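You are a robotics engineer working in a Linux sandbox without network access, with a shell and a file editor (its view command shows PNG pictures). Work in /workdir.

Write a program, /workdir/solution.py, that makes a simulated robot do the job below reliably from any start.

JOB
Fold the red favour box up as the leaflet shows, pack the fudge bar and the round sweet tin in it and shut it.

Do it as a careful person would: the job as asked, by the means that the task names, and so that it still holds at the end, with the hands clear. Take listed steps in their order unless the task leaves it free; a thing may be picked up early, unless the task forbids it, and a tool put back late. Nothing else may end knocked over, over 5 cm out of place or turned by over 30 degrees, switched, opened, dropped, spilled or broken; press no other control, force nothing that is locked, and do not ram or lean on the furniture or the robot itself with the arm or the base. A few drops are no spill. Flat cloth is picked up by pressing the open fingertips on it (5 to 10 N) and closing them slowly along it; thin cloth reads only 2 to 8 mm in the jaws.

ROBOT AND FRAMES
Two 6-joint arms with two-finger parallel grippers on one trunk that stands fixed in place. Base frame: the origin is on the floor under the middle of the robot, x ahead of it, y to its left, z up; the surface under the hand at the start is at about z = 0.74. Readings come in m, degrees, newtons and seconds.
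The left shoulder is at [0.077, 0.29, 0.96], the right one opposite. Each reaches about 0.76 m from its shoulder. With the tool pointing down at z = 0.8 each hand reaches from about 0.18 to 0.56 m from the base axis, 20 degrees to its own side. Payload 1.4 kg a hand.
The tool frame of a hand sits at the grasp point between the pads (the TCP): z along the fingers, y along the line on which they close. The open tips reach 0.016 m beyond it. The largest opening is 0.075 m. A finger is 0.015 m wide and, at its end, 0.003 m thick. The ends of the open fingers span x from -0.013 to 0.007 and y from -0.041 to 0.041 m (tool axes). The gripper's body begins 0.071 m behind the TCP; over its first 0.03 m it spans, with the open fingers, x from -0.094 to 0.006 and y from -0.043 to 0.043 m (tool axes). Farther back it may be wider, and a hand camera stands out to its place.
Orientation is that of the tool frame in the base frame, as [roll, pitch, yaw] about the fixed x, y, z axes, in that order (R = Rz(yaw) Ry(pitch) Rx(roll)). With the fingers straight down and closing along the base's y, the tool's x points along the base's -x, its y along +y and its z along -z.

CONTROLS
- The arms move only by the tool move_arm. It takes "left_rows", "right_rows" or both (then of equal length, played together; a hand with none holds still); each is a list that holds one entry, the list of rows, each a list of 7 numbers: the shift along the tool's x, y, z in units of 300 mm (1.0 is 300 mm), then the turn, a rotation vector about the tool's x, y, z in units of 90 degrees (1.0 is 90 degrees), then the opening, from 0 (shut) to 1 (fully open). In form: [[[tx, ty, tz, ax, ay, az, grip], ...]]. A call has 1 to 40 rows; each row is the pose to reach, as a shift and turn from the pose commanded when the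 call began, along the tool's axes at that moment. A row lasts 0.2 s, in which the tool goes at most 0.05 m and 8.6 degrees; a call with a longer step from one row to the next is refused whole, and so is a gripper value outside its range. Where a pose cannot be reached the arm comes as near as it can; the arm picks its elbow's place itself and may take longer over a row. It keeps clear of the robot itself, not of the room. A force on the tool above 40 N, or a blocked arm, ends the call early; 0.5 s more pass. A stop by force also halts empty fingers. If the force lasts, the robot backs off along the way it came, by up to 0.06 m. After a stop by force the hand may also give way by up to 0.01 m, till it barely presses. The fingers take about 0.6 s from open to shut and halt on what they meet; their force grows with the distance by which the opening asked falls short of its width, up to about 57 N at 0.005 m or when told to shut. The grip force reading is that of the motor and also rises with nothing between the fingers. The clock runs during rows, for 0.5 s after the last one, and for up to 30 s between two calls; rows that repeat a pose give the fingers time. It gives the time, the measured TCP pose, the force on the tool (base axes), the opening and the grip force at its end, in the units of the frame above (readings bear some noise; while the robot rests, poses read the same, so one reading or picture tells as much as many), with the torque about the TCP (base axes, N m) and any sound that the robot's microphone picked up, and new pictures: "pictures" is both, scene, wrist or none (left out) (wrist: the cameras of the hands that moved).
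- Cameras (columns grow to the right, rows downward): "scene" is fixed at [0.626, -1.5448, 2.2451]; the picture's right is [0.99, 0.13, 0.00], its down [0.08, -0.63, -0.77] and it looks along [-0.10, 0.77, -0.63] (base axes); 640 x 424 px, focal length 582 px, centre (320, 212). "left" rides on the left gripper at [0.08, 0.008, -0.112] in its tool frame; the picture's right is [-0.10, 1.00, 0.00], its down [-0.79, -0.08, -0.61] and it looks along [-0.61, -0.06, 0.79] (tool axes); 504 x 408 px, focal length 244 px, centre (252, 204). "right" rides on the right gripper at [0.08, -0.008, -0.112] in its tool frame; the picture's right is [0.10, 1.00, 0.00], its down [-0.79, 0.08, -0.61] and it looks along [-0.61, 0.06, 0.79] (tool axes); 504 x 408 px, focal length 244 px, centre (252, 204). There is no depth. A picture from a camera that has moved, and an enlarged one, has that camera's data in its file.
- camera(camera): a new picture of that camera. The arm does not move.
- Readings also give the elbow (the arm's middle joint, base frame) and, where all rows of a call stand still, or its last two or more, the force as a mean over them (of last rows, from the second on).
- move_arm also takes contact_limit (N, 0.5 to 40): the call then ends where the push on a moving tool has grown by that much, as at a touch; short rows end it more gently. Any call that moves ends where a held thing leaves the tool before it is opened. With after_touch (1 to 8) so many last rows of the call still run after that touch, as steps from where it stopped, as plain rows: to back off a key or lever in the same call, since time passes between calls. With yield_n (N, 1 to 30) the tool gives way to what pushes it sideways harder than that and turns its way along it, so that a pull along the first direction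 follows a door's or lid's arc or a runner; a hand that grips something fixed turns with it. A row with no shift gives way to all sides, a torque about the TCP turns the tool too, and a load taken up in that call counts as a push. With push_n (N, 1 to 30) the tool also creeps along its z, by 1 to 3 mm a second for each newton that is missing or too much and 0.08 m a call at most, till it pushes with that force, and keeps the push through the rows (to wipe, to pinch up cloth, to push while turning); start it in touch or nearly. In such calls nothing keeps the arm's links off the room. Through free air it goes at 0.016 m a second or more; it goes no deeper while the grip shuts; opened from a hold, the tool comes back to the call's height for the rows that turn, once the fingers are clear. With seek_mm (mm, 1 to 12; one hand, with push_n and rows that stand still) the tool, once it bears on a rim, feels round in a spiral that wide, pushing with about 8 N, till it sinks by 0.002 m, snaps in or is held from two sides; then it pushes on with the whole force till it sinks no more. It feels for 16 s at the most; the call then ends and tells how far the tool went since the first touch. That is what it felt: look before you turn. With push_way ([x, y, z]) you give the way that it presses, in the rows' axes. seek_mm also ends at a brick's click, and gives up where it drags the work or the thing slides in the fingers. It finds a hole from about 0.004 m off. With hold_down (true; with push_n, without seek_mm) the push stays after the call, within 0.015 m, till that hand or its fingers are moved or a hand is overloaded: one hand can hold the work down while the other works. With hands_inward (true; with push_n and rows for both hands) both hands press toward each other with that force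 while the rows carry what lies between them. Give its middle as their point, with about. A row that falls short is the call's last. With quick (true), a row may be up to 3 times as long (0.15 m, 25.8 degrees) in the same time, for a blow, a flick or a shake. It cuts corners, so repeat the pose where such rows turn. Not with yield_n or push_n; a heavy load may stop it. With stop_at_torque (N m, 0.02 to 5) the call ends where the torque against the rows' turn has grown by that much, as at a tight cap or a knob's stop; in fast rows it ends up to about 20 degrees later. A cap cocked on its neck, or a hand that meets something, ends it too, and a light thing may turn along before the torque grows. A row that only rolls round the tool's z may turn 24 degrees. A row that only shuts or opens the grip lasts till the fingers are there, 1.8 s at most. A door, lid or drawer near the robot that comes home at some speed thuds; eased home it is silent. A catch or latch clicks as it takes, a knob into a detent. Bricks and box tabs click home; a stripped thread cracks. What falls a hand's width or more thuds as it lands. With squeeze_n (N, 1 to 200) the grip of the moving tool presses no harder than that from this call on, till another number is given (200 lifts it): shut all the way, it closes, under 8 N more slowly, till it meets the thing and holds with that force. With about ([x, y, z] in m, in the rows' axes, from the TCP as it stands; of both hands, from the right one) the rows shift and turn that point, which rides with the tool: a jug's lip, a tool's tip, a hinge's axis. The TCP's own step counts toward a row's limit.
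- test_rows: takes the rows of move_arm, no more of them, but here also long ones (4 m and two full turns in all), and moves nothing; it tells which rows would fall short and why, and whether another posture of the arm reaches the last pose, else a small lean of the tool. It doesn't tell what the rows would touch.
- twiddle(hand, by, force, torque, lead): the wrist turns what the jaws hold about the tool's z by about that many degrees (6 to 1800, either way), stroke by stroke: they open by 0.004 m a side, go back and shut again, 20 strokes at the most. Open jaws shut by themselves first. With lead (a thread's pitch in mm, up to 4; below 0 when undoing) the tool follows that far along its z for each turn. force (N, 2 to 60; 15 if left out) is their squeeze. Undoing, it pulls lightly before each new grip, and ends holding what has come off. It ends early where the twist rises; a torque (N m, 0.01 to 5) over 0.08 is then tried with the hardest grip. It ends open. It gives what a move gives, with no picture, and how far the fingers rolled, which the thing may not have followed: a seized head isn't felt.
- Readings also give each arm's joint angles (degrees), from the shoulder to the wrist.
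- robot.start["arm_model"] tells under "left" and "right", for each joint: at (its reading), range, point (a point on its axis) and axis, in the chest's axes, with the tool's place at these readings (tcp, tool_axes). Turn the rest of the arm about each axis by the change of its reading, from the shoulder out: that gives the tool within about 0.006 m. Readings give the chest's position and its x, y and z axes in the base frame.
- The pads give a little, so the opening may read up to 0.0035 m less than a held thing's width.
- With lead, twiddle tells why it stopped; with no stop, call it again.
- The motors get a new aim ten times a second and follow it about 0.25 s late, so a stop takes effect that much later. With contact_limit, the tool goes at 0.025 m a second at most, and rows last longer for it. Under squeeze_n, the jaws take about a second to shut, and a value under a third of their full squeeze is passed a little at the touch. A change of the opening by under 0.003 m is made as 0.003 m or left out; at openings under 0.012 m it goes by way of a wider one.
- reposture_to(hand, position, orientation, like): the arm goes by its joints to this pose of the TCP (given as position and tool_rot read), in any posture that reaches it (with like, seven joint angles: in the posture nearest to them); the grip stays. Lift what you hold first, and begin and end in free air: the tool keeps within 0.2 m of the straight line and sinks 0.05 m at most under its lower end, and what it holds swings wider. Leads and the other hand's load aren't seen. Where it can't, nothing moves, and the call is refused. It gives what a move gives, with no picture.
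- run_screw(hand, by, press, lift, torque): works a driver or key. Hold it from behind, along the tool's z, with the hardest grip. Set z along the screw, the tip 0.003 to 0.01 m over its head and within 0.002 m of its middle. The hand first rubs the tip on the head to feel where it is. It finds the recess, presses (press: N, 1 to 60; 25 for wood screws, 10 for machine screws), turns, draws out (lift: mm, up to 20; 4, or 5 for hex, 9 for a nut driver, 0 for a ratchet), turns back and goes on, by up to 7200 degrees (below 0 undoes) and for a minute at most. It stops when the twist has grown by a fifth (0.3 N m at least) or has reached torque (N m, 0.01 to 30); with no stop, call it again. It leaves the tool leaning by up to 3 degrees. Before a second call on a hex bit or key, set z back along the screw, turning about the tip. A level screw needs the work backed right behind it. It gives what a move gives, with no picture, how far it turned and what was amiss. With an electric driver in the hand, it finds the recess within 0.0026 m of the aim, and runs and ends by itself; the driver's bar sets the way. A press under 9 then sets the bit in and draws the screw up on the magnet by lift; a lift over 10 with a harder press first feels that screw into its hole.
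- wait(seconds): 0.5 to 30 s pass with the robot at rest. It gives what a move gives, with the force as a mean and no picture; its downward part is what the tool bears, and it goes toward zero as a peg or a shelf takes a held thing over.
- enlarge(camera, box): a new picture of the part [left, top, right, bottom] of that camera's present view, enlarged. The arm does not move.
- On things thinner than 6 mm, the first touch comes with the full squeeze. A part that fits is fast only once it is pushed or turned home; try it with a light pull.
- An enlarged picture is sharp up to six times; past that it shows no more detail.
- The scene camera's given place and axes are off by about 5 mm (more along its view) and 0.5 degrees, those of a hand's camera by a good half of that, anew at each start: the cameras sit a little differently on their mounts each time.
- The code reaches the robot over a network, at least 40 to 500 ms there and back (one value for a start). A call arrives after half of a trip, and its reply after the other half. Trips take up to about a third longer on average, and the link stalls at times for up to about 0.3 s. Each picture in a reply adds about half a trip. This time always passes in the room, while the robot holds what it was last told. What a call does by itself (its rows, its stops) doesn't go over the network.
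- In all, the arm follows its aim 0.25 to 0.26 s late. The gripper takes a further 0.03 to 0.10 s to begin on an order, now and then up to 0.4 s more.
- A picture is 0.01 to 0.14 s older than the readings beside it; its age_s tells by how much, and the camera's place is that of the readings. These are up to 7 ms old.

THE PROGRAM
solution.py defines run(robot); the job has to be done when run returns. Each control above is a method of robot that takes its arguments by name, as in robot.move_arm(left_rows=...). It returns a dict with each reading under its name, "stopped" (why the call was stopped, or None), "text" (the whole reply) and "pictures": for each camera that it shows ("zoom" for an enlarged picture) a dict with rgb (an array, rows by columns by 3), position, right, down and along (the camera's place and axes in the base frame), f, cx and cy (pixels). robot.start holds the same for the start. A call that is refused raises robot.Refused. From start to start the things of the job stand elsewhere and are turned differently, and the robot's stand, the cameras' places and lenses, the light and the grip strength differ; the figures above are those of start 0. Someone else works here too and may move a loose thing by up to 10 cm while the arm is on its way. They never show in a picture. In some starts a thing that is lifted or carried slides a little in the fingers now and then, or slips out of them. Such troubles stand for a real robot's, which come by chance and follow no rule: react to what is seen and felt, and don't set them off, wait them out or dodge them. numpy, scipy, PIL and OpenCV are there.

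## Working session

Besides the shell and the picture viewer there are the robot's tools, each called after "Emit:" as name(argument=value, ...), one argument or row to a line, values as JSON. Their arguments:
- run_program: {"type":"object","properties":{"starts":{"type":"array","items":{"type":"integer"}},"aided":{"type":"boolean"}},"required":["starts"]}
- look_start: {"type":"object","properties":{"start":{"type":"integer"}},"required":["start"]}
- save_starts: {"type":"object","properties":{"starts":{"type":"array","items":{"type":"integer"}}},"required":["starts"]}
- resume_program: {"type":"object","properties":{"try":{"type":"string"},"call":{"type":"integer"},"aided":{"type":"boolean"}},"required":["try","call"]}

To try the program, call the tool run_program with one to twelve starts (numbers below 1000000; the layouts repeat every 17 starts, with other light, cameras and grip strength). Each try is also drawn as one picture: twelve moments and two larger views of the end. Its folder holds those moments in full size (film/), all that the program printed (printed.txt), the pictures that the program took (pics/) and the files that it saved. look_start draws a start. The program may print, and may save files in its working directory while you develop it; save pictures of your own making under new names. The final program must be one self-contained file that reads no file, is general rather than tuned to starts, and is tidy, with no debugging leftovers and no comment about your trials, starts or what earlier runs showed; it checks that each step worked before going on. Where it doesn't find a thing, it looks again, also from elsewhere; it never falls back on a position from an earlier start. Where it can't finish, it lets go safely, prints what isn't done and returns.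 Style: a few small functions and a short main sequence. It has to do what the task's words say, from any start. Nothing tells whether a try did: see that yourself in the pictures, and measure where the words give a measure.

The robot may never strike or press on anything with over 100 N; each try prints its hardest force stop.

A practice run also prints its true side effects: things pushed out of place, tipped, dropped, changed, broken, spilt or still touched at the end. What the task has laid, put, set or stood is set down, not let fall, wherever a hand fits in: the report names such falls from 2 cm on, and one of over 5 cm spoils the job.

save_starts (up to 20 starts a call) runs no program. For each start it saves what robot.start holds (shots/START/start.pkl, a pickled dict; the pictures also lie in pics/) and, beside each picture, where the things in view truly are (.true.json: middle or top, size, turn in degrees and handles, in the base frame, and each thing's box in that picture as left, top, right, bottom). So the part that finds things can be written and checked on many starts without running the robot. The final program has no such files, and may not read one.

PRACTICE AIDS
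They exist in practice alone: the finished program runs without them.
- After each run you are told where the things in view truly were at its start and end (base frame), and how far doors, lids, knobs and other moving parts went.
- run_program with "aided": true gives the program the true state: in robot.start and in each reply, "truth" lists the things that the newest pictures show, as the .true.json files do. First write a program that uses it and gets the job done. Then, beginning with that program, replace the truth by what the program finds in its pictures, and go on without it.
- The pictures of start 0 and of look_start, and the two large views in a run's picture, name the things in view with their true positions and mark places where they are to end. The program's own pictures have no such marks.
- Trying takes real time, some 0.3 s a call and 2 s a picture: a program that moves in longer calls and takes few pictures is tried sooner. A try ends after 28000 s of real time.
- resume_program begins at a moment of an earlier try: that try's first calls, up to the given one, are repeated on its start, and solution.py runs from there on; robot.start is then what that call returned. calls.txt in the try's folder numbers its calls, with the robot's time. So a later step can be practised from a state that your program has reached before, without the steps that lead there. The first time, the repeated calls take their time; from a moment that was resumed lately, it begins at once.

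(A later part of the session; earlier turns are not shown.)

```bash
cd /workdir/dev; for s in 19 27; do echo == $s; awk '/MARK get/,0' ../runs/076_start$s/log.txt | grep -v -E '^[.+] ' | cut -c1-170 | head -60; done; cat gs.py ge.py ld.py
```

```text
== 19
MARK get 452 t=969 [358 199 -87] fw:90 bw:89 tf:50 rlw:83 llw:85
MARK toD 470 t=1002 [395 126 -50] fw:90 bw:90 tf:50 rlw:83 llw:85
Trying again: the sweet tin has moved.
! 486 look attempt 0.84  d 2 -1 0 tf:48/48 rlw:75/83 llw:85/85
! 492 sight fudge 0.69 MISSED
! 494 sight fudge 0.67 MISSED
! 496 sight fudge 0.69 MISSED
! 498 sight fudge 0.78 MISSED
Trying again: the fudge bar is not to be seen.
! 505 look attempt 0.90  d 2 -1 0 tf:47/48 rlw:68/83 llw:86/85
! 511 sight fudge 0.72 MISSED
! 513 sight fudge 0.79 MISSED
! 515 sight fudge 0.72 MISSED
! 517 sight fudge 0.78 MISSED
Trying again: the fudge bar is not to be seen.
! 524 look attempt 0.90  d 2 -1 0 tf:48/48 rlw:67/83 llw:85/85
! 530 sight fudge 0.64 MISSED
! 532 sight fudge 0.78 MISSED
! 534 sight fudge 0.74 MISSED
! 536 sight fudge 0.80 MISSED
Trying again: the fudge bar is not to be seen.
! 543 look attempt 0.91  d 2 -1 0 tf:47/48 rlw:67/83 llw:85/85
! 549 sight fudge 0.65 MISSED
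! 551 sight fudge 0.77 MISSED
! 553 sight fudge 0.72 MISSED
! 555 sight fudge 0.76 MISSED
! <run_path>.Failed: the fudge bar is not to be seen
== 27
MARK get 427 t=832 [392 182 -86] fw:89 bw:89 tf:50 rlw:81 llw:83
MARK toD 445 t=863 [392 132 -50 z2 t1] fw:89 bw:89 tf:50 rlw:81 llw:83
! 452 sight fudge 0.81 MISSED
! 475 sight fudge 0.89 MISSED
! 479 sight fudge 0.60 MISSED
Trying again: the fudge bar is not to be seen.
MARK p1 512 t=978 [392 131 -50] fw:89 bw:89 tf:50 rlw:81 llw:83
! 518 sight fudge 0.54 MISSED
! 520 sight fudge 0.51 MISSED
! 522 sight fudge 0.53 MISSED
! 524 sight fudge 0.72 MISSED
Trying again: the fudge bar is not to be seen.
! 537 sight fudge 0.65 MISSED
! 539 sight fudge 0.58 MISSED
! 541 sight fudge 0.52 MISSED
! 543 sight fudge 0.72 MISSED
Trying again: the fudge bar is not to be seen.
! 556 sight fudge 0.64 MISSED
! 558 sight fudge 0.60 MISSED
! 560 sight fudge 0.52 MISSED
! 562 sight fudge 0.72 MISSED
Trying again: the fudge bar is not to be seen.
! 575 sight fudge 0.67 MISSED
! 577 sight fudge 0.60 MISSED
! 579 sight fudge 0.51 MISSED
! 581 sight fudge 0.73 MISSED
Trying again: the fudge bar is not to be seen.
! 594 sight fudge 0.66 MISSED
! 596 sight fudge 0.60 MISSED
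! 598 sight fudge 0.51 MISSED
! 600 sight fudge 0.72 MISSED
! <run_path>.Failed: the fudge bar is not to be seen
"""collect goods sightings: (view, eye, truth) -> /tmp/gs.pkl"""
from ld import *
O=[]
for f in sorted(glob.glob('/workdir/runs/*/sight*.pkl')):
    try: st,t,V=load(f)
    except Exception as e: print(f,repr(e)[:40]);continue
    v=V[-1];del v.to_border;T={n:pose(np.add(x['centre'],SIZES[n]*Z/2)+st['dev'].get('off',0),x['yaw']*Z) for n,tn in zip(GOODS,('fudge bar','round sweet tin')) for x in[st['T'].get(tn)] if x}
    O.append((f.split('/')[3].replace('_start','s')+':'+f[-7:-4],v.__dict__,t.camera(v,t.state),T,st.get('args'),st['room'],t.state))
pickle.dump(O,open('/tmp/gs.pkl','wb'));print(len(O))
from ld import *
O=pickle.load(open('/tmp/gs.pkl','rb'));S={};_b=best_outline
import base
def bo(*a):
    r=_b(*a);S['s']=r[0];return r
base.best_outline=bo;base.LEAST_FIT.update({n:-9 for n in GOODS});R={n:[] for n in GOODS}
for tag,vd,eye,T,args,rm,state in O[int((sys.argv[1:]+[0])[0]):]:
    v=View.__new__(View);v.__dict__.update(vd)
    for n in T:
        c=T[n][:3,3]
        if not v.shows(apply(inv(eye),c+np.c_[CORNERS*.07,[0]*4])).all(): continue
        r=Room();r.to_edge=rm['to_edge'];r.things={'board':rm['things']['board']}
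        r.locate(n,v,eye,c,.2);s=S['s'];d=(r.things[n]-T[n])[:2,3]*1000;dy=(turn_of(r.things[n])[2]-turn_of(T[n])[2]+90)%180-90
        base.SIZES['x']=SIZES[n]+(.012,.012,.05);r.things['x']=pose(.01*Z)@r.things[n];r.locate(n,v,eye,c,.2);R[n].append((s,S['s'],norm(d),abs(dy)*(n[0]=='f'),tag))
for n,L in R.items():
    print(n,len(L))
    for k,(lab,sg) in enumerate((('true',1),('false',-1),('dist',-1),('yaw',-1))): print(' ',lab,*[f'{r[k]:.2f}({r[4]})' for r in sorted(L,key=lambda r:sg*r[k])[:4]],f'med {np.median([r[k] for r in L]):.2f}')
from base import *
import zlib,json,copy
from PIL import Image
_P={}
def pics(d):
    if d not in _P:
        _P[d]={}
        for f in glob.glob(d+'/pics/*.png'):
            a=np.array(Image.open(f).convert('RGB'));_P[d][zlib.crc32(np.ascontiguousarray(a[::7,::7]).tobytes())]=f
    return _P[d]
def load(f,after=True):
    st=pickle.load(open(f,'rb'));P=pics(os.path.dirname(f));t=Tracker.__new__(Tracker);t.__dict__.update(st['tracker'])
    if after: t.state=st['after']
    V=[View(c,dict(p,rgb=np.array(Image.open(P[p['rgb']]).convert('RGB'))),a) for c,p,a in st['views']]
    for v in V: t.hide_robot(v)
    return st,t,V
def looks(run): return sorted(glob.glob(f'/workdir/runs/{run}/look*.pkl'))
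def grid(ims,cols,name='z',scale=1):
    h=max(i.shape[0] for i in ims);w=max(i.shape[1] for i in ims);o=np.zeros((h*-(-len(ims)//cols),w*cols,3),np.uint8)
    for k,i in enumerate(ims): o[k//cols*h:k//cols*h+i.shape[0],k%cols*w:k%cols*w+i.shape[1]]=np.nan_to_num(i)
    Image.fromarray(cv2.resize(o,None,fx=scale,fy=scale,interpolation=cv2.INTER_AREA)).save(f'/workdir/pics/{name}.png')
def replay(f,rig=None,**k):
    """run Rig.look on a saved look; with rig given, keep its tracker"""
    st,t,V=load(f,False);r=Rig.__new__(Rig);r.__dict__.update(dict(trusted={'left','right'}),**st['rig']);r.readings=st['readings'];r.tracker=rig.tracker if rig else t
    if rig: r.trusted=rig.trusted
    if k.pop('first',0): r.trusted=set()
    r.left,r.right=r.arms=Arm.__new__(Arm),Arm.__new__(Arm)
    for a,d in zip(r.arms,st['arms']): a.__dict__.update(d);a.rig=r
    for v in V: r.tracker.hide_robot(v)
    r.view=lambda c,s=0:[v for v in V if v.camera==c][0];r.st=st;r.V=V;r.good=r.look(**k);return r
```

```bash
cd /workdir/dev; cat > /tmp/v.py <<'E'
from ld import *
ims=[]
for f in ['076_start19/sight0492','076_start19/sight0494','076_start19/sight0498','076_start27/sight0452','076_start27/sight0518','076_start27/sight0524']:
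    st,t,V=load(f'/workdir/runs/{f}.pkl');v=V[-1];im=np.ascontiguousarray(v.rgb).astype(np.uint8).copy();eye=t.camera(v,t.state)
    for n in ('fudge bar','round sweet tin'):
        x=st['T'][n];p=v.project(apply(inv(eye),np.array([x['centre']])))[0];cv2.circle(im,tuple(int(a) for a in p),3,(0,255,0),-1)
        print(f,n,x['centre'],x['yaw'],x.get('tilt'),x['n'],st['args'][1]*1000)
    ims.append(im)
grid(ims,3)
E
./py /tmp/v.py; grep -E 'sight|MARK' ../runs/076_start19/log.txt | head -22 | cut -c1-80;  grep -E 'sight|MARK (g|t|p)' ../runs/076_start27/log.txt | head -22| cut -c1-80
```

```text
076_start19/sight0492 fudge bar [0.614, -0.171, 0.785] -119.0 90 492 [ 619.5 -180.1  759. ]
076_start19/sight0492 round sweet tin [0.6, 0.012, 0.759] 135.0 0 492 [ 619.5 -180.1  759. ]
076_start19/sight0494 fudge bar [0.614, -0.171, 0.785] -119.0 90 494 [ 619.5 -180.1  759. ]
076_start19/sight0494 round sweet tin [0.6, 0.012, 0.759] 135.0 0 494 [ 619.5 -180.1  759. ]
076_start19/sight0498 fudge bar [0.614, -0.171, 0.785] -119.0 90 498 [ 619.5 -180.1  759. ]
076_start19/sight0498 round sweet tin [0.6, 0.012, 0.759] 135.0 0 498 [ 619.5 -180.1  759. ]
076_start27/sight0452 fudge bar [0.601, -0.076, 0.758] -141.0 0 452 [595.5 -43.  768. ]
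076_start27/sight0452 round sweet tin [0.659, -0.163, 0.759] -146.0 0 452 [595.5 -43.  768. ]
076_start27/sight0518 fudge bar [0.469, -0.147, 0.749] -105.0 0 518 [ 668.1 -350.2  759. ]
076_start27/sight0518 round sweet tin [0.368, 0.157, 0.753] -115.0 0 518 [ 668.1 -350.2  759. ]
076_start27/sight0524 fudge bar [0.469, -0.147, 0.749] -105.0 0 524 [ 668.1 -350.2  759. ]
076_start27/sight0524 round sweet tin [0.368, 0.157, 0.753] -115.0 0 524 [ 668.1 -350.2  759. ]
+ 44 sight sweet 2.56 d 3 0 0
+ 46 sight fudge 1.23 d 2 2 1 1
MARK sur 46 t=101 [269 249 -28]
MARK front 155 t=283 [352 226 -83] fw:77
MARK back 210 t=421 [367 186 -87] fw:77 bw:60
MARK ears 257 t=546 [381 186 -87] fw:83 bw:48 rfe:86 rbe:85 lfe:86 lbe:82
MARK sr 310 t=671 [377 189 -87] fw:91 bw:91 lfe:84 lbe:83
MARK sl 351 t=762 [382 185 -87] fw:89 bw:89
MARK wl 378 t=821 [376 153 -79] fw:91 bw:89 llw:86
MARK wr 414 t=891 [402 182 -86] fw:91 bw:89 rlw:84 llw:85
MARK tuck 424 t=914 [403 182 -86] fw:90 bw:89 tf:50 rlw:83 llw:85
+ 434 sight fudge 1.14 d -3 -2 1 -1
+ 436 sight fudge 1.15 d -2 3 1 1
MARK get 452 t=969 [358 199 -87] fw:90 bw:89 tf:50 rlw:83 llw:85
MARK toD 470 t=1002 [395 126 -50] fw:90 bw:90 tf:50 rlw:83 llw:85
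+ 477 sight sweet 2.65 d 2 0 0
+ 479 sight sweet 2.16 d -5 1 0
! 492 sight fudge 0.69 MISSED
! 494 sight fudge 0.67 MISSED
! 496 sight fudge 0.69 MISSED
! 498 sight fudge 0.78 MISSED
! 511 sight fudge 0.72 MISSED
+ 44 sight sweet 2.43 d 1 5 0
+ 46 sight fudge 1.03 d 4 4 1 1
MARK tuck 427 t=832 [392 182 -86] fw:89 bw:89 tf:50 rlw:81 llw:83
MARK get 427 t=832 [392 182 -86] fw:89 bw:89 tf:50 rlw:81 llw:83
MARK toD 445 t=863 [392 132 -50 z2 t1] fw:89 bw:89 tf:50 rlw:81 llw:83
! 452 sight fudge 0.81 MISSED
+ 454 sight fudge 0.99 d -1 1 1 1
+ 456 sight fudge 1.00 d -4 -2 1 1
! 475 sight fudge 0.89 MISSED
+ 477 sight fudge 1.04 d 199 -202 1 -73
! 479 sight fudge 0.60 MISSED
+ 492 sight sweet 2.56 d 0 -1 0
+ 494 sight sweet 2.27 d 0 2 0
MARK p1 512 t=978 [392 131 -50] fw:89 bw:89 tf:50 rlw:81 llw:83
! 518 sight fudge 0.54 MISSED
! 520 sight fudge 0.51 MISSED
! 522 sight fudge 0.53 MISSED
! 524 sight fudge 0.72 MISSED
! 537 sight fudge 0.65 MISSED
! 539 sight fudge 0.58 MISSED
! 541 sight fudge 0.52 MISSED
! 543 sight fudge 0.72 MISSED
```

View /workdir/pics/z.png

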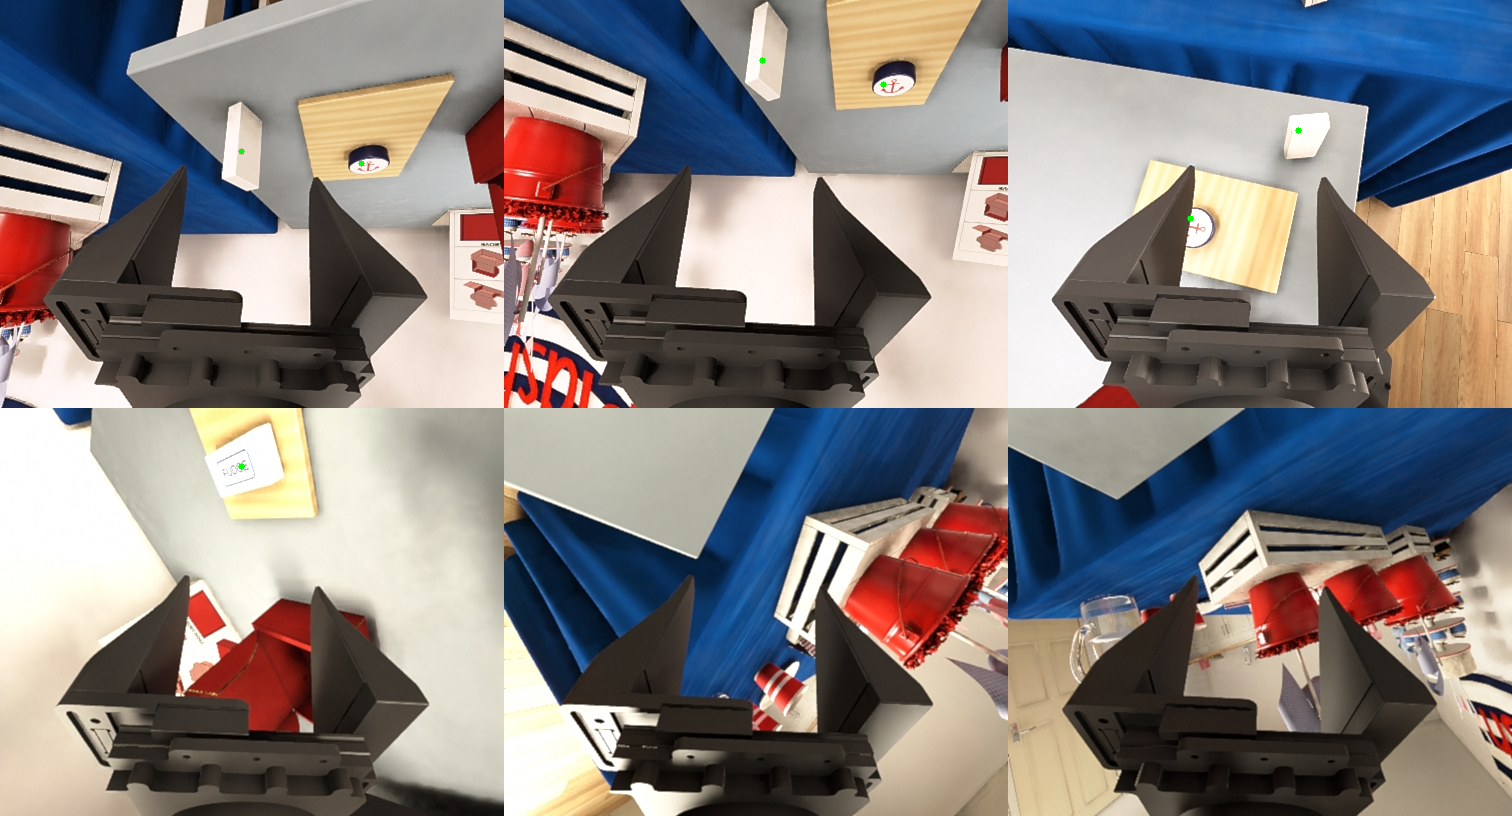

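```bash
cd /workdir/dev; awk '/ 434 sight/,/MARK get/' ../runs/076_start19/log.txt | cut -c1-150; echo; awk '/ 454 sight/,/ 477 sight/' ../runs/076_start27/log.txt | cut -c1-150;  cat src/c_motion.py
```

```text
+ 434 sight fudge 1.14 d -3 -2 1 -1
+ 436 sight fudge 1.15 d -2 3 1 1
. 437 pick_up r 169 242 39 e 2 -4 -2 F 2 -2 1 w75.0/0  
. 439 pick_up r 169 243 14 e 2 -3 -2 F 0 1 0 w75.0/0  
. 441 p_lightly r 166 246 15 e -1 0 -1 F -1 1 0 w63.0/0  
. 442 p_lightly r 165 246 17 e -2 1 1 F 5 -5 1 w46.8/3  
. 443 p_lightly r 165 246 17 e -2 1 1 F 4 -4 1 w46.8/3  
. 444 pick_up r 169 246 56 e 1 0 0 F -4 4 -1 w44.6/6  
+ 448 look confirm 0.85  d 1 0 0
. 449 set_down r 389 246 33 e 5 9 11 F -1 0 4 w44.2/2  
. 451 set_down r 383 234 5 e -1 -2 -1 F 0 -1 4 w44.0/3  
. 452 set_down r 382 239 91 e -2 2 -1 F 0 2 -2 w58.0/0  
MARK get 452 t=969 [358 199 -87] fw:90 bw:89 tf:50 rlw:83 llw:85

+ 454 sight fudge 0.99 d -1 1 1 1
+ 456 sight fudge 1.00 d -4 -2 1 1
. 457 pick_up r 291 -6 40 e -1 -4 -1 F 0 -1 1 w75.0/0  
. 459 pick_up r 290 -5 15 e -3 -2 -1 F 0 0 1 w75.0/0  
. 461 p_lightly r 293 0 17 e 0 3 1 F 1 2 0 w65.9/0  
. 462 p_lightly r 293 0 16 e 0 2 1 F 0 0 1 w47.9/0  
. 463 p_lightly r 293 0 16 e 0 2 1 F 0 -1 0 w43.9/6  
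. 464 p_lightly r 293 0 16 e 0 2 1 F 0 -1 0 w43.9/6  
. 465 pick_up r 291 -3 53 e -2 -1 -2 F 0 0 -2 w43.9/6  
+ 469 look confirm 0.84  d 0 1 0
. 470 set_down r 277 -144 21 e -1 -3 0 F 0 0 1 w43.9/6  
. 472 set_down r 276 -142 6 e -2 -1 -1 F -1 -4 5 w43.9/6  
. 473 set_down r 278 -137 92 e 1 3 1 F 0 0 -1 w57.8/0  
! 475 sight fudge 0.89 MISSED
+ 477 sight fudge 1.04 d 199 -202 1 -73
# ---------------------------------------------------------------- moving the arms

STIFFNESS = np.array([400, 400, 400, 22, 15, 15])
SLACK = np.array([0.05, 0.25, 0.2, 0.5, 0.55, 0.5])
JOINT_MARGIN = np.array([20, 20, 32, 20, 35, 15])
IMPOSSIBLE = 1e4
ATTITUDES = np.array([spin(Z, side) @ spin(Y, 180 - tilt) @ spin(Z, roll + side) for tilt in range(0, 100, 12)
                      for side in np.arange(0, 360, 360 / max(1, round(30 * sin(tilt)))) for roll in range(0, 360, 20)])


class Step(NamedTuple):
    """A pose for the tool, or several to choose from, with the force that a point of the tool is to exert there."""

    pose: np.ndarray
    jaws: float = 0
    force: np.ndarray = np.zeros(3)
    point: np.ndarray = TIP * Z
    panels: dict = None
    touching: bool = False
    holding: bool = False


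def tips_at(place, attitudes=ATTITUDES):
    """Tool poses that have the fingertips' middle at this place."""
    return pose(place) @ attitudes @ pose(-TIP * Z)


def closing_along(axis, tolerance=0):
    """The attitudes in which the jaws close along this axis."""
    if tolerance:
        return ATTITUDES[abs(ATTITUDES[:, :3, 1] @ axis) > cos(tolerance)]
    along = np.cross(axis, Z + 0.01 * X)
    return np.concatenate([hand_at((0, 0, 0), along, np.cross(way, along), (0, 0, 0)) @ spin(Y, np.arange(0, 360, 4))
                           for way in (axis, -axis)])


def in_short_steps(start, goals):
    """These poses and jaw widths, with more put in where one row could not go so far."""
    steps = []
    for T, width in goals:
        parts = 1 + int(max(norm((T - start)[:3, 3]) / 0.048, norm(turn_of(inv(start) @ T)) / 8.3))
        steps += [(blend(start, T, (i + 1) / parts), width) for i in range(parts)]
        start = T
    return steps


def distance_to_panel(name, poses, points):
    """How far these points are from a panel at one pose, or at any of several."""
    points = apply(inv(poses).reshape(-1, 4, 4), points)
    return np.hypot(beside(name, points).clip(0), points[..., 2]).min(0) - CARD / 2


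class Arm:
    """One arm. It takes true tool poses and allows for its errors, its joints' friction and their softness."""

    def __init__(self, rig, hand):
        self.rig, self.hand = rig, hand
        self.side = 1 if hand == "right" else -1
        self.jaws, self.has_box = self.width, False
        self.load, self.grasp, self.makeshift = None, None, False
        self.restart()

    def restart(self):
        self.command, self.aim = self.reading(), self.joints
        self.slack, self.preload = np.zeros(6), np.zeros(6)

    def synchronise(self):
        """Tell the robot the present pose outright, so that rows count from a known command."""
        self.command = self.reading()
        with suppress(Failed):
            self.rig.call("reposture_to", hand=self.hand, position=self.command[:3, 3].tolist(),
                          orientation=list(self.rig.readings[self.hand + "_tool_rot"]))

    def reading(self):
        readings = self.rig.readings
        turn = Rotation.from_euler("xyz", readings[self.hand + "_tool_rot"], degrees=True)
        return pose(readings[self.hand + "_position"], turn.as_rotvec(degrees=True))

    @property
    def other(self):
        return self.rig.right if self is self.rig.left else self.rig.left

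    @property
    def width(self):
        return self.rig.readings[self.hand + "_gripper_width"]

    @property
    def felt(self):
        return np.array(self.rig.readings[self.hand + "_ft_force"])

    @property
    def joints(self):
        return joints_for(self.hand, self.reading())

    def links(self, joints):
        return self.rig.tracker.links(self.hand, joints)

    @property
    def tool(self):
        return self.links(self.joints)[-1]

    @property
    def goal(self):
        return self.links(self.aim)[-1]

    def solve(self, T, rounds=4):
        """The motor angles at which the tool is truly at T."""
        joints = joints_for(self.hand, T)
        for _ in range(rounds):
            offset = inv(self.links(joints)[..., -1, :, :]) @ link_poses(self.hand, joints)[..., -1, :, :]
            joints = joints_for(self.hand, T @ offset)
        return joints

    def move(self, *steps, pace=0.02, **options):
        """Go through these steps in straight lines."""
        rows, before = [], self.goal
        for step in steps:
            start, end = self.solve(np.array([before, step.pose]))
            preload = np.degrees(joint_torques(link_poses(self.hand, end), apply(step.pose, step.point), step.force) / STIFFNESS)
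            way = max(norm((step.pose - before)[:3, 3]), 0.003 * abs(end - start).max())
            for share in np.linspace(0, 1, 2 + int(way / pace))[1:]:
                rows.append((self.solve(blend(before, step.pose, share)), self.preload + share * (preload - self.preload),
                             self.jaws + share * (step.jaws - self.jaws)))
            before, self.preload, self.jaws = step.pose, preload, step.jaws
        self.follow(rows, **options)

    def grip_lightly(self, step, force):
        """Close the jaws with this force, and wait till they have come to rest."""
        self.move(step, squeeze_n=force)
        for _ in range(8):
            before = self.width
            self.move(step, step)
            if before - self.width < 0.001:
                break

    def clench(self, width):
        """Shut the jaws by force if they have halted at more than this width."""
        if self.width > width:
            for force in (30, 40, 200):
                self.move(Step(self.goal), squeeze_n=force)

    def bear_down(self, step, force):
        """Press down with this force, by feel, and return what has to be asked for to get it."""
        asked = 0.6 * force
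        self.move(step._replace(force=0 * Z), step._replace(force=-asked * Z))
        for _ in range(3):
            lacking = force - self.felt[2]
            if abs(lacking) > 3:
                asked += np.clip(lacking, -8, 12)
                self.move(step._replace(force=-asked * Z))
        return asked

    def trim(self):
        """Make up for what the joints fell short of their aim."""
        miss = self.aim - self.joints
        self.preload = self.preload + miss
        self.slack = np.clip(self.slack + 2 * miss, -SLACK, SLACK)
        self.follow([(self.aim, self.preload, self.jaws)])

    def follow(self, rows, **options):
        """Run rows of joint angles, joint preload and jaw width."""
        steps = []
        for joints, preload, width in rows:
            self.slack, self.aim = np.clip(self.slack + 4 * (joints - self.aim), -SLACK, SLACK), joints
            steps.append((pose_in_range(self.hand, joints + self.slack + preload), width))
        while steps:
            steps = in_short_steps(self.command, steps)
            rows = [np.r_[D[:3, 3] / 0.3, turn_of(D) / 90, np.clip(width / JAWS, 0, 1)].tolist()
                    for T, width in steps[:40] for D in [inv(self.command) @ T]]
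            reply = self.rig.call("move_arm", **{self.hand + "_rows": [rows]}, **options)
            lost = re.search(r"row (\d+).*left the tool", reply["text"])
            short = re.search(r"row (\d+).*short by ([\d.]+) m", reply["text"])
            if short:
                self.synchronise()
            elif reply["stopped"]:
                self.command, self.other.command = self.reading(), self.other.reading()
            if self.load and (lost or abs(self.width - SIZES[self.load][1]) > 0.007):
                self.lose_load()
            if lost:
                self.other.follow([(self.other.aim, self.other.preload, self.other.jaws)])
                steps = steps[min(int(lost[1]), len(steps) - 1):]
            elif short and float(short[2]) < 0.03:
                steps = steps[int(short[1]):]
            elif short or reply["stopped"]:
                self.restart()
                raise Failed(f"the {self.hand} hand was stopped on its way")
            else:
                self.command, steps = steps[len(rows) - 1][0], steps[len(rows):]

    def lose_load(self):
        name, self.load = self.load, None
        self.restart()
        self.rig.room.things[name] = pose((*self.tool[:2, 3], TABLE + SIZES[name][2]))
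        raise Failed(f"the {name} is not in the hand")

    def gaps(self, links, width, panels):
        """How far each ball of this arm is from the card, and from the other arm and the room."""
        big = BALL_RADIUS > 0.005
        others = hull(self.other.links(self.other.joints), self.other.width)[big]
        balls = hull(links, self.width if self.load else width).reshape(-1, 3)
        card = [distance_to_panel(name, T, balls) for name, T in (panels or self.rig.panels()).items()]
        berth = np.resize(0.03 - BALL_MARGIN, len(balls))
        hard = [(cdist(balls, others) - (BALL_RADIUS + BALL_BERTH)[big]).min(1) - np.resize(BALL_BERTH, len(balls)),
                balls[:, 2] - TABLE, self.rig.room.gap(balls, berth) - berth]
        return np.reshape([np.min(card, 0), np.min(hard, 0)], (2, -1, len(BALL_RADIUS))) - BALL_RADIUS

    def strain(self, step):
        """The joint angles for each pose of a step, and its costs: in the joints, near card and near hard things."""
        poses = (pose(-0.003 * unit(step.force) * (not step.holding)) @ step.pose).reshape(-1, 4, 4)
        joints = joints_for(self.hand, poses)
        links = link_poses(self.hand, joints)
        give = np.degrees(joint_torques(links, apply(poses, step.point), step.force) / STIFFNESS)
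        motors = self.solve(poses, 1) + give
        play = (np.minimum(motors - LOWEST, HIGHEST - motors) / JOINT_MARGIN).min(1)
        costs = np.zeros((3, len(joints)))
        costs[0] = np.where(play > 0, 60 * (1 - play).clip(0)**4 + (give**2).sum(1) / 30, IMPOSSIBLE)
        gaps = self.gaps(links[play > 0], max(step.jaws, CARD), step.panels)
        costs[1, play > 0] = 600 * (gaps[0].min(1) < -0.0025)
        gaps[0] += step.touching * abs(BALL_SIDE) * BALL_MARGIN
        costs[1:, play > 0] += [[30], [300]] * ((BALL_MARGIN - gaps) / (BALL_MARGIN + 0.002)).max(2).clip(0)**4
        return joints, costs

    def plan(self, *steps, limit=IMPOSSIBLE):
        """These steps with one pose of each, chosen so that the arm is at ease all the way and turns little."""
        total, before, trail = np.zeros(1), self.aim[None], []
        for step in steps:
            joints, costs = self.strain(step)
            good = np.flatnonzero(costs.sum(0) < IMPOSSIBLE)
            turn = cdist(joints[good], before, "sqeuclidean") / (25 if trail else 150)**2
            ways = total + turn + turn**2 / 2
            if step.holding and trail:
                ways[good[:, None] != trail[-1][1]] = np.inf
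            total, before = ways.min(1) + costs.sum(0)[good], joints[good]
            if not (total < limit).any():
                raise Failed(f"the {self.hand} hand cannot reach its work")
            trail.append((step, good, ways.argmin(1)))
        best, chosen = total.argmin(), []
        for step, good, source in reversed(trail):
            chosen.insert(0, step._replace(pose=step.pose.reshape(-1, 4, 4)[good[best]]))
            best = source[best]
        return chosen

    def clearance(self, joints, width):
        """How far each ball, swollen at the fingertips by a load, is from anything at each of these motor angles."""
        return self.gaps(self.links(joints), width, None).min(0) - 0.025 * bool(self.load) * (BALL_RADIUS < 0.003)

    def sweep_of(self, joints, turns):
        """How far the fastest part of the arm goes for these turns of its joints."""
        a, b = (hull(link_poses(self.hand, joints + share * turns), 0) for share in (0, 0.01))
        return 100 * norm(b - a, axis=-1).max(-1)

    def line(self, a, b, spacing):
        return np.linspace(a, b, 2 + int(self.sweep_of((a + b) / 2, b - a) / spacing))[1:]

    def escape(self, joints, width):
        """Small steps that lead from these motor angles away from everything near."""
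        way, turn = [joints], np.zeros(6)
        while len(way) < 16:
            turns = turn + RANDOM.normal(0, (0.3, 0.5, 0.7, 1.2, 1.2, 2), (80, 6))
            turns *= 0.008 / self.sweep_of(way[-1], turns)[:, None]
            options = np.r_[way[-1:], np.clip(way[-1] + turns, LOWEST, HIGHEST)]
            room = self.clearance(options, width)
            best = np.exp(-room / 0.006).sum(1).argmin()
            if best == 0 or room[0].min() > 0.03:
                break
            turn = options[best] - way[-1]
            way.append(options[best])
        return way

    def route(self, a, b, width):
        """A short way through free air between two sets of motor angles."""
        least = min(0.025, self.clearance(np.array([a, b]), width).min() - 0.003)

        def near(joints):
            shift = RANDOM.normal((0, 0, 0.06), 0.07)
            return np.clip(joints_for(self.hand, pose(shift) @ link_poses(self.hand, joints)[-1]), LOWEST, HIGHEST)

        def through(stops, spacing):
            return np.concatenate([self.line(*ends, spacing) for ends in zip([a, *stops], [*stops, b])])

        for count in (1, 60, 600):
            ways = [[]] + [[near(a + RANDOM.random(6) * (b - a))] for _ in range(count)]
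            ways += [[near(a), near(b)] for _ in range(count)]
            for stops in sorted(ways[:1] if count == 1 else ways, key=lambda stops: len(through(stops, 0.02))):
                if all(self.clearance(through(stops, spacing), width).min() > least for spacing in (0.08, 0.015)):
                    return through(stops, 0.022)
        raise Failed(f"there is no free way for the {self.hand} hand")

    def travel(self, step):
        """Go to a step's pose through free air."""
        end = self.solve(step.pose).clip(LOWEST, HIGHEST)
        if norm((self.links(end)[-1] - step.pose)[:3, 3]) > 0.012:
            raise Failed(f"the {self.hand} hand cannot reach its place")
        room = self.clearance(np.r_[[self.aim], self.line(self.aim, end, 0.01)], max(self.jaws, step.jaws))
        direct = (room > np.minimum(room[0], room[-1]).clip(0.008, 0.028) - 0.003).all()
        leave, arrive = ([self.aim], [end]) if direct else (self.escape(self.aim, self.jaws), self.escape(end, step.jaws))
        narrow = min(self.jaws, step.jaws)
        legs = ((leave[::-2][::-1], self.jaws), ([leave[-1], *self.route(leave[-1], arrive[-1], narrow)], narrow),
                ([*arrive[::-2], end], step.jaws))
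        self.jaws, self.preload = step.jaws, np.zeros(6)
        self.follow([(joints, self.preload, width) for way, width in legs for joints in way])
        if norm((self.reading() - self.command)[:3, 3]) > 0.009:
            self.synchronise()
            self.follow([(end, self.preload, self.jaws)])

    def begin(self, *steps):
        """Plan these steps, travel to the first and return the others."""
        first, *others = self.plan(*steps)
        self.travel(first)
        return others
```

```bash
cd /workdir/dev; ls ../runs/076_start19/ | grep -v -E 'look|sight|mark' ; ls ../runs/076_start19/film; ls ../runs/076_start19/*.pkl | grep -E '04[3-7]' ; cat > /tmp/v.py <<'E'
from ld import *
for f in sorted(glob.glob('/workdir/runs/076_start19/*04[3-9]*.pkl'),key=lambda s:s[-8:])+['/workdir/runs/076_start19/mark_get.pkl']:
    st=pickle.load(open(f,'rb'));x=st['dev']['T']['fudge bar'];a=st['arms'][1]
    print(f[-14:],x['centre'],x['yaw'],x.get('tilt'),x['n'],a['load'],a['makeshift'],None if a['grasp'] is None else (np.round(a['grasp'][:3,3]*1000),np.round(a['grasp'][:3,2],2),np.round(a['grasp'][:3,1],2)))
E
./py /tmp/v.py
```

```text
calls.txt
film
film.png
log.txt
pics
printed.txt
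solution.py
00_0s.png
01_48s.png
02_93s.png
03_138s.png
04_197s.png
05_279s.png
06_400s.png
07_548s.png
08_769s.png
09_903s.png
10_1061s.png
11_1188s.png
../runs/076_start19/look0432.pkl
../runs/076_start19/look0448.pkl
../runs/076_start19/look0457.pkl
../runs/076_start19/look0461.pkl
../runs/076_start19/look0470.pkl
../runs/076_start19/look0475.pkl
../runs/076_start19/sight0044.pkl
../runs/076_start19/sight0046.pkl
../runs/076_start19/sight0434.pkl
../runs/076_start19/sight0436.pkl
../runs/076_start19/sight0477.pkl
../runs/076_start19/sight0479.pkl
/sight0044.pkl [0.633, 0.028, 0.758] 137.0 0 44 None False None
/sight0046.pkl [0.633, 0.028, 0.758] 137.0 0 46 None False None
9/look0432.pkl [0.633, 0.028, 0.758] 137.0 0 429 None False None
/sight0434.pkl [0.633, 0.028, 0.758] 137.0 0 434 None False None
/sight0436.pkl [0.633, 0.028, 0.758] 137.0 0 436 None True None
9/look0448.pkl [0.613, -0.172, 0.786] 51.0 90 445 fudge bar True (array([-30.,   0.,  -0.]), array([ 0.7,  0. , -0.7]), array([-0.,  1.,  0.]))
9/look0457.pkl [0.615, -0.172, 0.785] -120.0 90 454 None True (array([-30.,   0.,  -0.]), array([ 0.7,  0. , -0.7]), array([-0.,  1.,  0.]))
9/look0461.pkl [0.614, -0.171, 0.785] -119.0 90 458 None True (array([-30.,   0.,  -0.]), array([ 0.7,  0. , -0.7]), array([-0.,  1.,  0.]))
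9/look0470.pkl [0.614, -0.171, 0.785] -119.0 90 467 None True (array([-30.,   0.,  -0.]), array([ 0.7,  0. , -0.7]), array([-0.,  1.,  0.]))
9/look0475.pkl [0.614, -0.171, 0.785] -119.0 90 472 None True (array([-30.,   0.,  -0.]), array([ 0.7,  0. , -0.7]), array([-0.,  1.,  0.]))
/sight0477.pkl [0.614, -0.171, 0.785] -119.0 90 477 None True (array([-30.,   0.,  -0.]), array([ 0.7,  0. , -0.7]), array([-0.,  1.,  0.]))
/sight0479.pkl [0.614, -0.171, 0.785] -119.0 90 479 None False (array([-30.,   0.,  -0.]), array([ 0.7,  0. , -0.7]), array([-0.,  1.,  0.]))
9/look0486.pkl [0.614, -0.171, 0.785] -119.0 90 483 None False (array([-30.,   0.,  -0.]), array([ 0.7,  0. , -0.7]), array([-0.,  1.,  0.]))
9/look0490.pkl [0.614, -0.171, 0.785] -119.0 90 487 None False (array([-30.,   0.,  -0.]), array([ 0.7,  0. , -0.7]), array([-0.,  1.,  0.]))
/sight0492.pkl [0.614, -0.171, 0.785] -119.0 90 492 None False (array([-30.,   0.,  -0.]), array([ 0.7,  0. , -0.7]), array([-0.,  1.,  0.]))
/sight0494.pkl [0.614, -0.171, 0.785] -119.0 90 494 None False (array([-30.,   0.,  -0.]), array([ 0.7,  0. , -0.7]), array([-0.,  1.,  0.]))
/sight0496.pkl [0.614, -0.171, 0.785] -119.0 90 496 None False (array([-30.,   0.,  -0.]), array([ 0.7,  0. , -0.7]), array([-0.,  1.,  0.]))
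/sight0498.pkl [0.614, -0.171, 0.785] -119.0 90 498 None False (array([-30.,   0.,  -0.]), array([ 0.7,  0. , -0.7]), array([-0.,  1.,  0.]))
9/mark_get.pkl [0.615, -0.172, 0.785] -120.0 90 452 None True (array([-30.,   0.,  -0.]), array([ 0.7,  0. , -0.7]), array([-0.,  1.,  0.]))
```

```bash
cd /workdir/dev; cat > /tmp/v.py <<'E'
from ld import *
for d in sorted(glob.glob('/workdir/runs/0[67]*_start*')):
  o=[]
  for f in sorted(glob.glob(d+'/look*.pkl'))[-45:]:
    st=pickle.load(open(f,'rb'));a=st['arms'][1]
    if a.get('load')=='fudge bar' and 'fudge bar' in st['T']:
        x=st['T']['fudge bar'];o.append(f"{f[-7:-4]} tip{apply(a['grasp'],TIP*Z)[0]*1000:.0f} tcp{a['grasp'][0,3]*1000:.0f} tilt{x.get('tilt')} z{x['centre'][2]*1000-740:.0f};")
  if o: print(d[14:],*o)
E
./py /tmp/v.py; time ./py gs.py; time ./py ge.py
```

```text
066_start8 506 tip-0 tcp-11 tilt2 z95;
067_start1 434 tip-23 tcp-35 tilt9 z85; 477 tip-0 tcp-11 tilt1 z96;
067_start12 448 tip0 tcp-10 tilt2 z95;
067_start14 496 tip-0 tcp-11 tilt1 z95;
067_start3 423 tip0 tcp-10 tilt1 z101;
068_start0 604 tip0 tcp-11 tilt0 z99;
068_start10 432 tip-0 tcp-11 tilt0 z98;
068_start2 527 tip-23 tcp-32 tilt20 z74; 548 tip-0 tcp-11 tilt2 z95;
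068_start6 413 tip0 tcp-10 tilt1 z98;
068_start7 487 tip0 tcp-11 tilt1 z114;
068_start9 410 tip0 tcp-10 tilt1 z100;
074_start20 454 tip0 tcp-10 tilt1 z97;
074_start22 514 tip0 tcp-10 tilt0 z96;
074_start28 469 tip-0 tcp-10 tilt2 z93;
074_start30 444 tip23 tcp14 tilt1 z91; 464 tip0 tcp-11 tilt1 z98;
074_start31 413 tip0 tcp-11 tilt1 z95;
074_start33 498 tip0 tcp-10 tilt0 z99;
076_start17 466 tip0 tcp-11 tilt1 z95;
076_start18 444 tip-23 tcp-35 tilt6 z91; 486 tip-0 tcp-11 tilt0 z98;
076_start19 448 tip-18 tcp-30 tilt90 z46;
076_start21 443 tip0 tcp-11 tilt1 z97;
076_start23 479 tip0 tcp-10 tilt1 z98;
076_start24 515 tip0 tcp-11 tilt12 z96;
076_start25 432 tip0 tcp-11 tilt1 z97;
076_start27 469 tip-23 tcp-34 tilt1 z90;
076_start29 464 tip-0 tcp-10 tilt1 z97;
076_start32 439 tip-0 tcp-11 tilt0 z116;
076_start37 461 tip-0 tcp-10 tilt1 z97;
390
Still running in the background as job /tmp/bash_jobs.1000/8ce34fbac5cf (pid 19109).
real	3m3.860s
user	2m22.279s
sys	0m13.702s
```

```bash
kill -- -$(cat /tmp/bash_jobs.1000/8ce34fbac5cf/pid); cd /workdir/dev; cat > /tmp/v.py <<'E'
from ld import *
O=pickle.load(open('/tmp/gs.pkl','rb'));ims=[];keep=[]
for o in O:
    tag,vd,eye,T,args,rm,state=o
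    if tag.startswith('076s19') and int(tag[-3:])>450 or tag.startswith('076s27') and int(tag[-3:])>530: continue
    keep.append(o)
    v=View.__new__(View);v.__dict__.update(vd)
    if args and args[0]=='fudge bar' and tag[:3] in('074','076') and 'fudge bar' in T:
        g=apply(T['fudge bar'],level_grid(0*Z,.07,.001)[:,25:-25].transpose(1,0,2))
        im=np.uint8(np.nan_to_num(rectify(v,eye,np.float32(v.rgb),g))).copy();cv2.putText(im,tag[3:],(0,10),0,.35,(0,120,0));ims.append(im)
pickle.dump(keep,open('/tmp/gs.pkl','wb'));print(len(keep),len(ims));grid(ims[-70:],10)
E
time ./py /tmp/v.py; cat py; ls -la /tmp/gs.pkl
```

```text
356 74
#!/bin/bash
cd /workdir/dev; PYTHONPATH=/workdir/dev:$PYTHONPATH exec python3 "$@"
-rw-r--r-- 1 agent agent 982334941 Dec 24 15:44 /tmp/gs.pkl
real	0m3.378s
user	0m1.500s
sys	0m1.583s
```

View /workdir/pics/z.png

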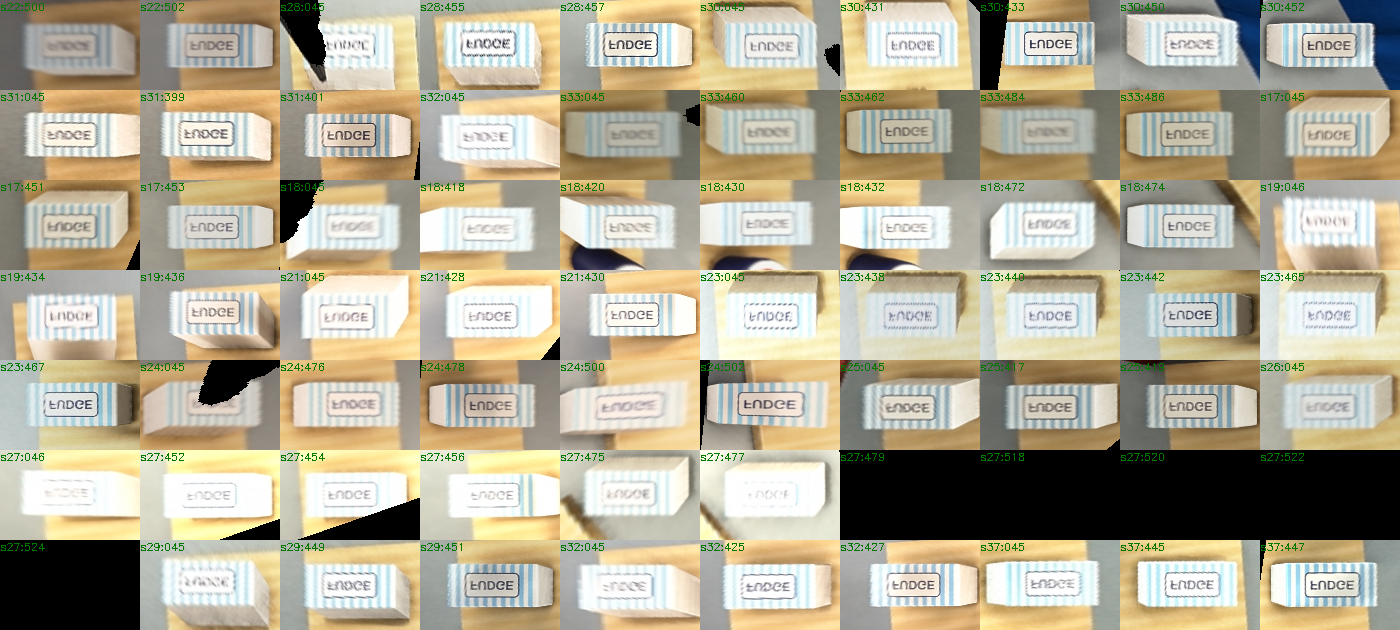

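```bash
cd /workdir/dev; ./py -c "
from ed import *
show('b','View')"; cat > ge.py <<'E'
"""evaluate Room.locate on /tmp/gs2.pkl: ge.py fudge|sweet [stride]"""
from ld import *
import base,multiprocessing as mp
cv2.setNumThreads(1)
O=pickle.load(open('/tmp/gs2.pkl','rb'));S={};_b=best_outline
def bo(*a):
    r=_b(*a);S['s']=r[0];return r
base.best_outline=bo;base.LEAST_FIT.update({n:-9 for n in GOODS});n=[g for g in GOODS if g.startswith(sys.argv[1])][0];K=int((sys.argv[2:]+[1])[0])
def one(i):
    tag,vd,eye,T,args,rm=O[i];v=View.__new__(View);v.__dict__.update(vd);v.cover=np.float32(v.cover)
    if n not in T: return
    c=T[n][:3,3];r=Room.__new__(Room);r.to_edge=np.float32(rm['to_edge']);r.to_tall=np.float32(rm['to_tall']);r.things={'board':rm['things']['board']}|{k:x for k,x in T.items() if k!=n}
    s=d=dy=np.nan
    crop=lambda P,t:cv2.putText(np.uint8(np.nan_to_num(rectify(v,eye,np.float32(v.rgb),apply(P,level_grid(0*Z,.08,.00125)[:,20:-20].transpose(1,0,2))))).copy(),t,(0,10),0,.35,(0,150,0));a=None
    if v.shows(apply(inv(eye),c+np.c_[CORNERS*.07,[0]*4])).all():
        r.locate(n,v,eye,c,.075);s=S['s'];d=norm((r.things[n]-T[n])[:2,3])*1000;dy=abs((turn_of(r.things[n])[2]-turn_of(T[n])[2]+90)%180-90)*(n[0]=='f');a=crop(r.things[n],f'{s:.2f} {tag[1:]}')
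    base.SIZES['x']=SIZES[n]+(.02,.02,.05);r.things['x']=pose(.02*Z)@T[n];r.locate(n,v,eye,c if s==s else args[1] if args else c,.22)
    return s,S['s'],d,dy,tag,a,crop(r.things[n],f"{S['s']:.2f} {tag[1:]}")
idx=[i for i,o in enumerate(O) if i%K==0 or o[0].startswith(('076s27','076s21','074s33','076s18'))]
with mp.Pool(2) as p: L=[r for r in p.map(one,idx,4) if r]
print(n,len(L));ims=[]
for k,(lab,sg) in enumerate((('true',1),('false',-1),('dist',-1),('yaw',-1))):
    M=sorted([r for r in L if r[k]==r[k]],key=lambda r:sg*r[k]);print(' ',lab,*[f'{r[k]:.2f}' for r in M[:10]],f'med {np.median([r[k] for r in M]):.2f}')
    if k<3: ims+=[r[5+(k==1)] for r in M[:10]]
grid(ims,10)
E
cat > /tmp/v.py <<'E'
from ld import *
O=pickle.load(open('/tmp/gs.pkl','rb'));N=[]
print({k:(getattr(x,'shape',None),getattr(x,'dtype',None)) for k,x in O[-1][1].items()})
for tag,vd,eye,T,args,rm,state in O:
    vd={k:x for k,x in vd.items() if k in('rgb','red','cover') or np.size(x)<100};vd['cover']=np.float16(vd['cover']);vd['rgb']=np.uint8(vd['rgb'])
    N.append((tag,vd,eye,T,args,{k:rm[k] for k in('to_edge','to_tall','things')}))
pickle.dump(N,open('/tmp/gs2.pkl','wb'))
E
./py /tmp/v.py; rm /tmp/gs.pkl; ls -la /tmp/gs2.pkl; cat base.py
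cat > /tmp/e.py <<'E'
from ed import *
sub('d',"score = sum(cv2.filter2D(0 * rims + image, -1, kernel) for image, kernel in terms)","score = sum(cv2.filter2D(np.float32(image), -1, kernel) for image, kernel in terms if np.ndim(image))")
E
./py /tmp/e.py; time timeout 400 ./py ge.py fudge 4
```

```text
class View:
    """A picture, with the motor angles and jaw widths of both arms when it was taken."""

    def __init__(self, camera, picture, arms):
        self.camera, self.arms = camera, arms
        self.rgb, self.focal = picture["rgb"], picture["f"]
        self.centre = np.array([picture["cx"], picture["cy"]]) - 0.5
        self.red = redness(cv2.GaussianBlur(self.rgb, (0, 0), 0.7)) > 0.2
        soft = cv2.GaussianBlur(np.float32(self.red), (0, 0), 1.5)
        outward = bearing(*np.gradient(-soft))
        border = self.red & ~ndimage.binary_erosion(self.red, border_value=1) & (soft > 0.4)
        self.to_border = np.array([cv2.distanceTransform(np.uint8(~border | (cos(outward - way) < cos(25))), cv2.DIST_L2, 3)
                                   for way in range(0, 360, 20)])
        self.cover = np.full(self.red.shape, np.inf, np.float32)

    def project(self, points):
        return points[..., :2] / np.maximum(points[..., 2:], 0.005) * self.focal + self.centre

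    def rays(self, pixels):
        return np.concatenate([(pixels - self.centre) / self.focal, np.ones_like(pixels[..., :1])], -1)

    def index(self, pixels):
        return tuple((pixels[..., 1 - i] + 0.5).clip(0, self.red.shape[i] - 1).astype(int) for i in (0, 1))

    def shows(self, points):
        """Whether these points (camera frame) are in the picture and not behind the robot."""
        return (points[..., 2] > 0.04) & (points[..., 2] < self.cover[self.index(self.project(points))])

    def draw_robot(self, balls, radii):
        self.cover[:] = np.inf
        for i in np.argsort(-balls[:, 2]):
            if balls[i, 2] > radii[i] + 0.01:
                size = self.focal * radii[i] * norm(balls[i]) / balls[i, 2]**2
                cv2.circle(self.cover, self.project(balls[i]).astype(int).tolist(), int(min(size, 150)), balls[i, 2], -1)
        cv2.rectangle(self.cover, (0, 0), self.red.shape[::-1], 0, 8)

    def edges(self, points, along):
        """The pixels of these rim points and the way out of the rim at each."""
        pixels = self.project(points)
        return pixels, unit(self.project(points + 0.001 * along) - pixels) @ np.array([[0, 1], [-1, 0]])

    def due(self, poses):
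        """The rim points that have to show as a border of red, and those of them that have red again beyond."""
        points, along, normal = box_rims(poses)
        pixels, out = self.edges(points, along)
        cut = ((self.project(points - normal * CARD) - pixels) * out).sum(-1)
        beyond, red_beyond = cast_on_box(poses, self.rays(pixels + (5 + cut.clip(0))[..., None] * out))
        _, red_within = cast_on_box(poses, self.rays(pixels + (cut - 2)[..., None] * out))
        plain = (beyond > points[..., 2] - 0.008) & (red_within == RIM_PANEL) & self.shows(points)
        return plain & ((red_beyond == 0) | RIM_CUT & (cut > 1.2)), red_beyond > 0

    def support(self, points, along, tolerance):
        """How well the picture bears out each rim point, from 1 down to -1."""
        pixels, out = self.edges(points, along)
        reach = np.maximum(self.focal * tolerance / points[..., 2].clip(0.04), 2)
        way = np.round(bearing(out[..., 1], out[..., 0]) / 20).astype(int) % 18
        miss = self.to_border[(way, *self.index(pixels))].clip(max=1e4) / reach
        filled = self.red[self.index(pixels - reach[..., None] * out)]
        return self.shows(points) * ((1 - miss**2).clip(-0.5) - 0.5 * ~filled)

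    def match(self, pixels, out, red_beyond, reach):
        """Look within `reach` pixels of each rim point of the box, and then of the fingers, for the real edge."""
        steps, n = np.arange(-reach - 6, reach + 6.1, 0.5), len(red_beyond)
        rgb = sample(self.rgb, pixels[:, None] + steps[:, None] * out[:, None])
        red, level, chroma = redness(rgb), rgb[..., 0], rgb[..., 0] - rgb[..., 1]

        def at(values, shift):
            return values[:, 12 + shift:values.shape[1] - 12 + shift]

        leaves_card = (at(red, -4) > 0.2) & (at(level, 12) > 0.3 * at(level, -4))
        leaves_card[:n] &= red_beyond[:, None] | (at(red, 12)[:n] < 0.12)
        leaves_finger = (at(red, -5) < 0.2) & (at(level, 4) > 1.6 * at(level, -4))
        strength = np.r_[((at(chroma, -1) - at(chroma, 1)) * leaves_card)[:n],
                         ((at(level, 1) - at(level, -1)) * leaves_finger)[n:]]
        return edge_offsets(strength, steps[12:-12])
{'camera': (None, None), 'arms': (None, None), 'rgb': ((408, 504, 3), dtype('uint8')), 'focal': (None, None), 'centre': ((2,), dtype('float64')), 'red': ((408, 504), dtype('bool')), 'cover': ((408, 504), dtype('float32'))}
-rw-r--r-- 1 agent agent 604433215 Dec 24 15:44 /tmp/gs2.pkl
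import os;os.environ['OPENBLAS_NUM_THREADS']='1'
import glob,util,pickle,sys
for _f in sorted(glob.glob('/workdir/dev/src/*.py')): exec(compile(open(_f).read(),_f,'exec'))
np.set_printoptions(precision=1,suppress=True,linewidth=200)
LAY=[(*b['centre'][:2],b['yaw']) for s in range(17) for b in [util.truth(s)['red favour box']]]
def boxpose(x,y,yaw): return pose((x,y,TABLE+CARD/2),yaw*Z)
def margin(hand,T,w=0):
    q=joints_for(hand,T);b=hull(link_poses(hand,q),w)
    return min((q-LOWEST).min(),(HIGHEST-q).min()),(norm(b-b.clip(*BEAM),axis=1)-BALL_RADIUS).min()
fudge bar 123
  true 0.00 0.08 0.09 0.17 0.53 0.55 0.74 0.84 0.89 0.90 med 1.18
  false 1.32 1.08 1.05 1.01 1.01 0.94 0.92 0.86 0.79 0.79 med 0.63
  dist 104.03 92.69 77.25 74.99 60.28 20.99 15.26 14.54 13.58 12.68 med 4.04
  yaw 88.00 72.00 67.00 41.00 14.00 3.00 3.00 3.00 3.00 3.00 med 1.00
real	1m8.422s
user	2m11.252s
sys	0m1.864s
```

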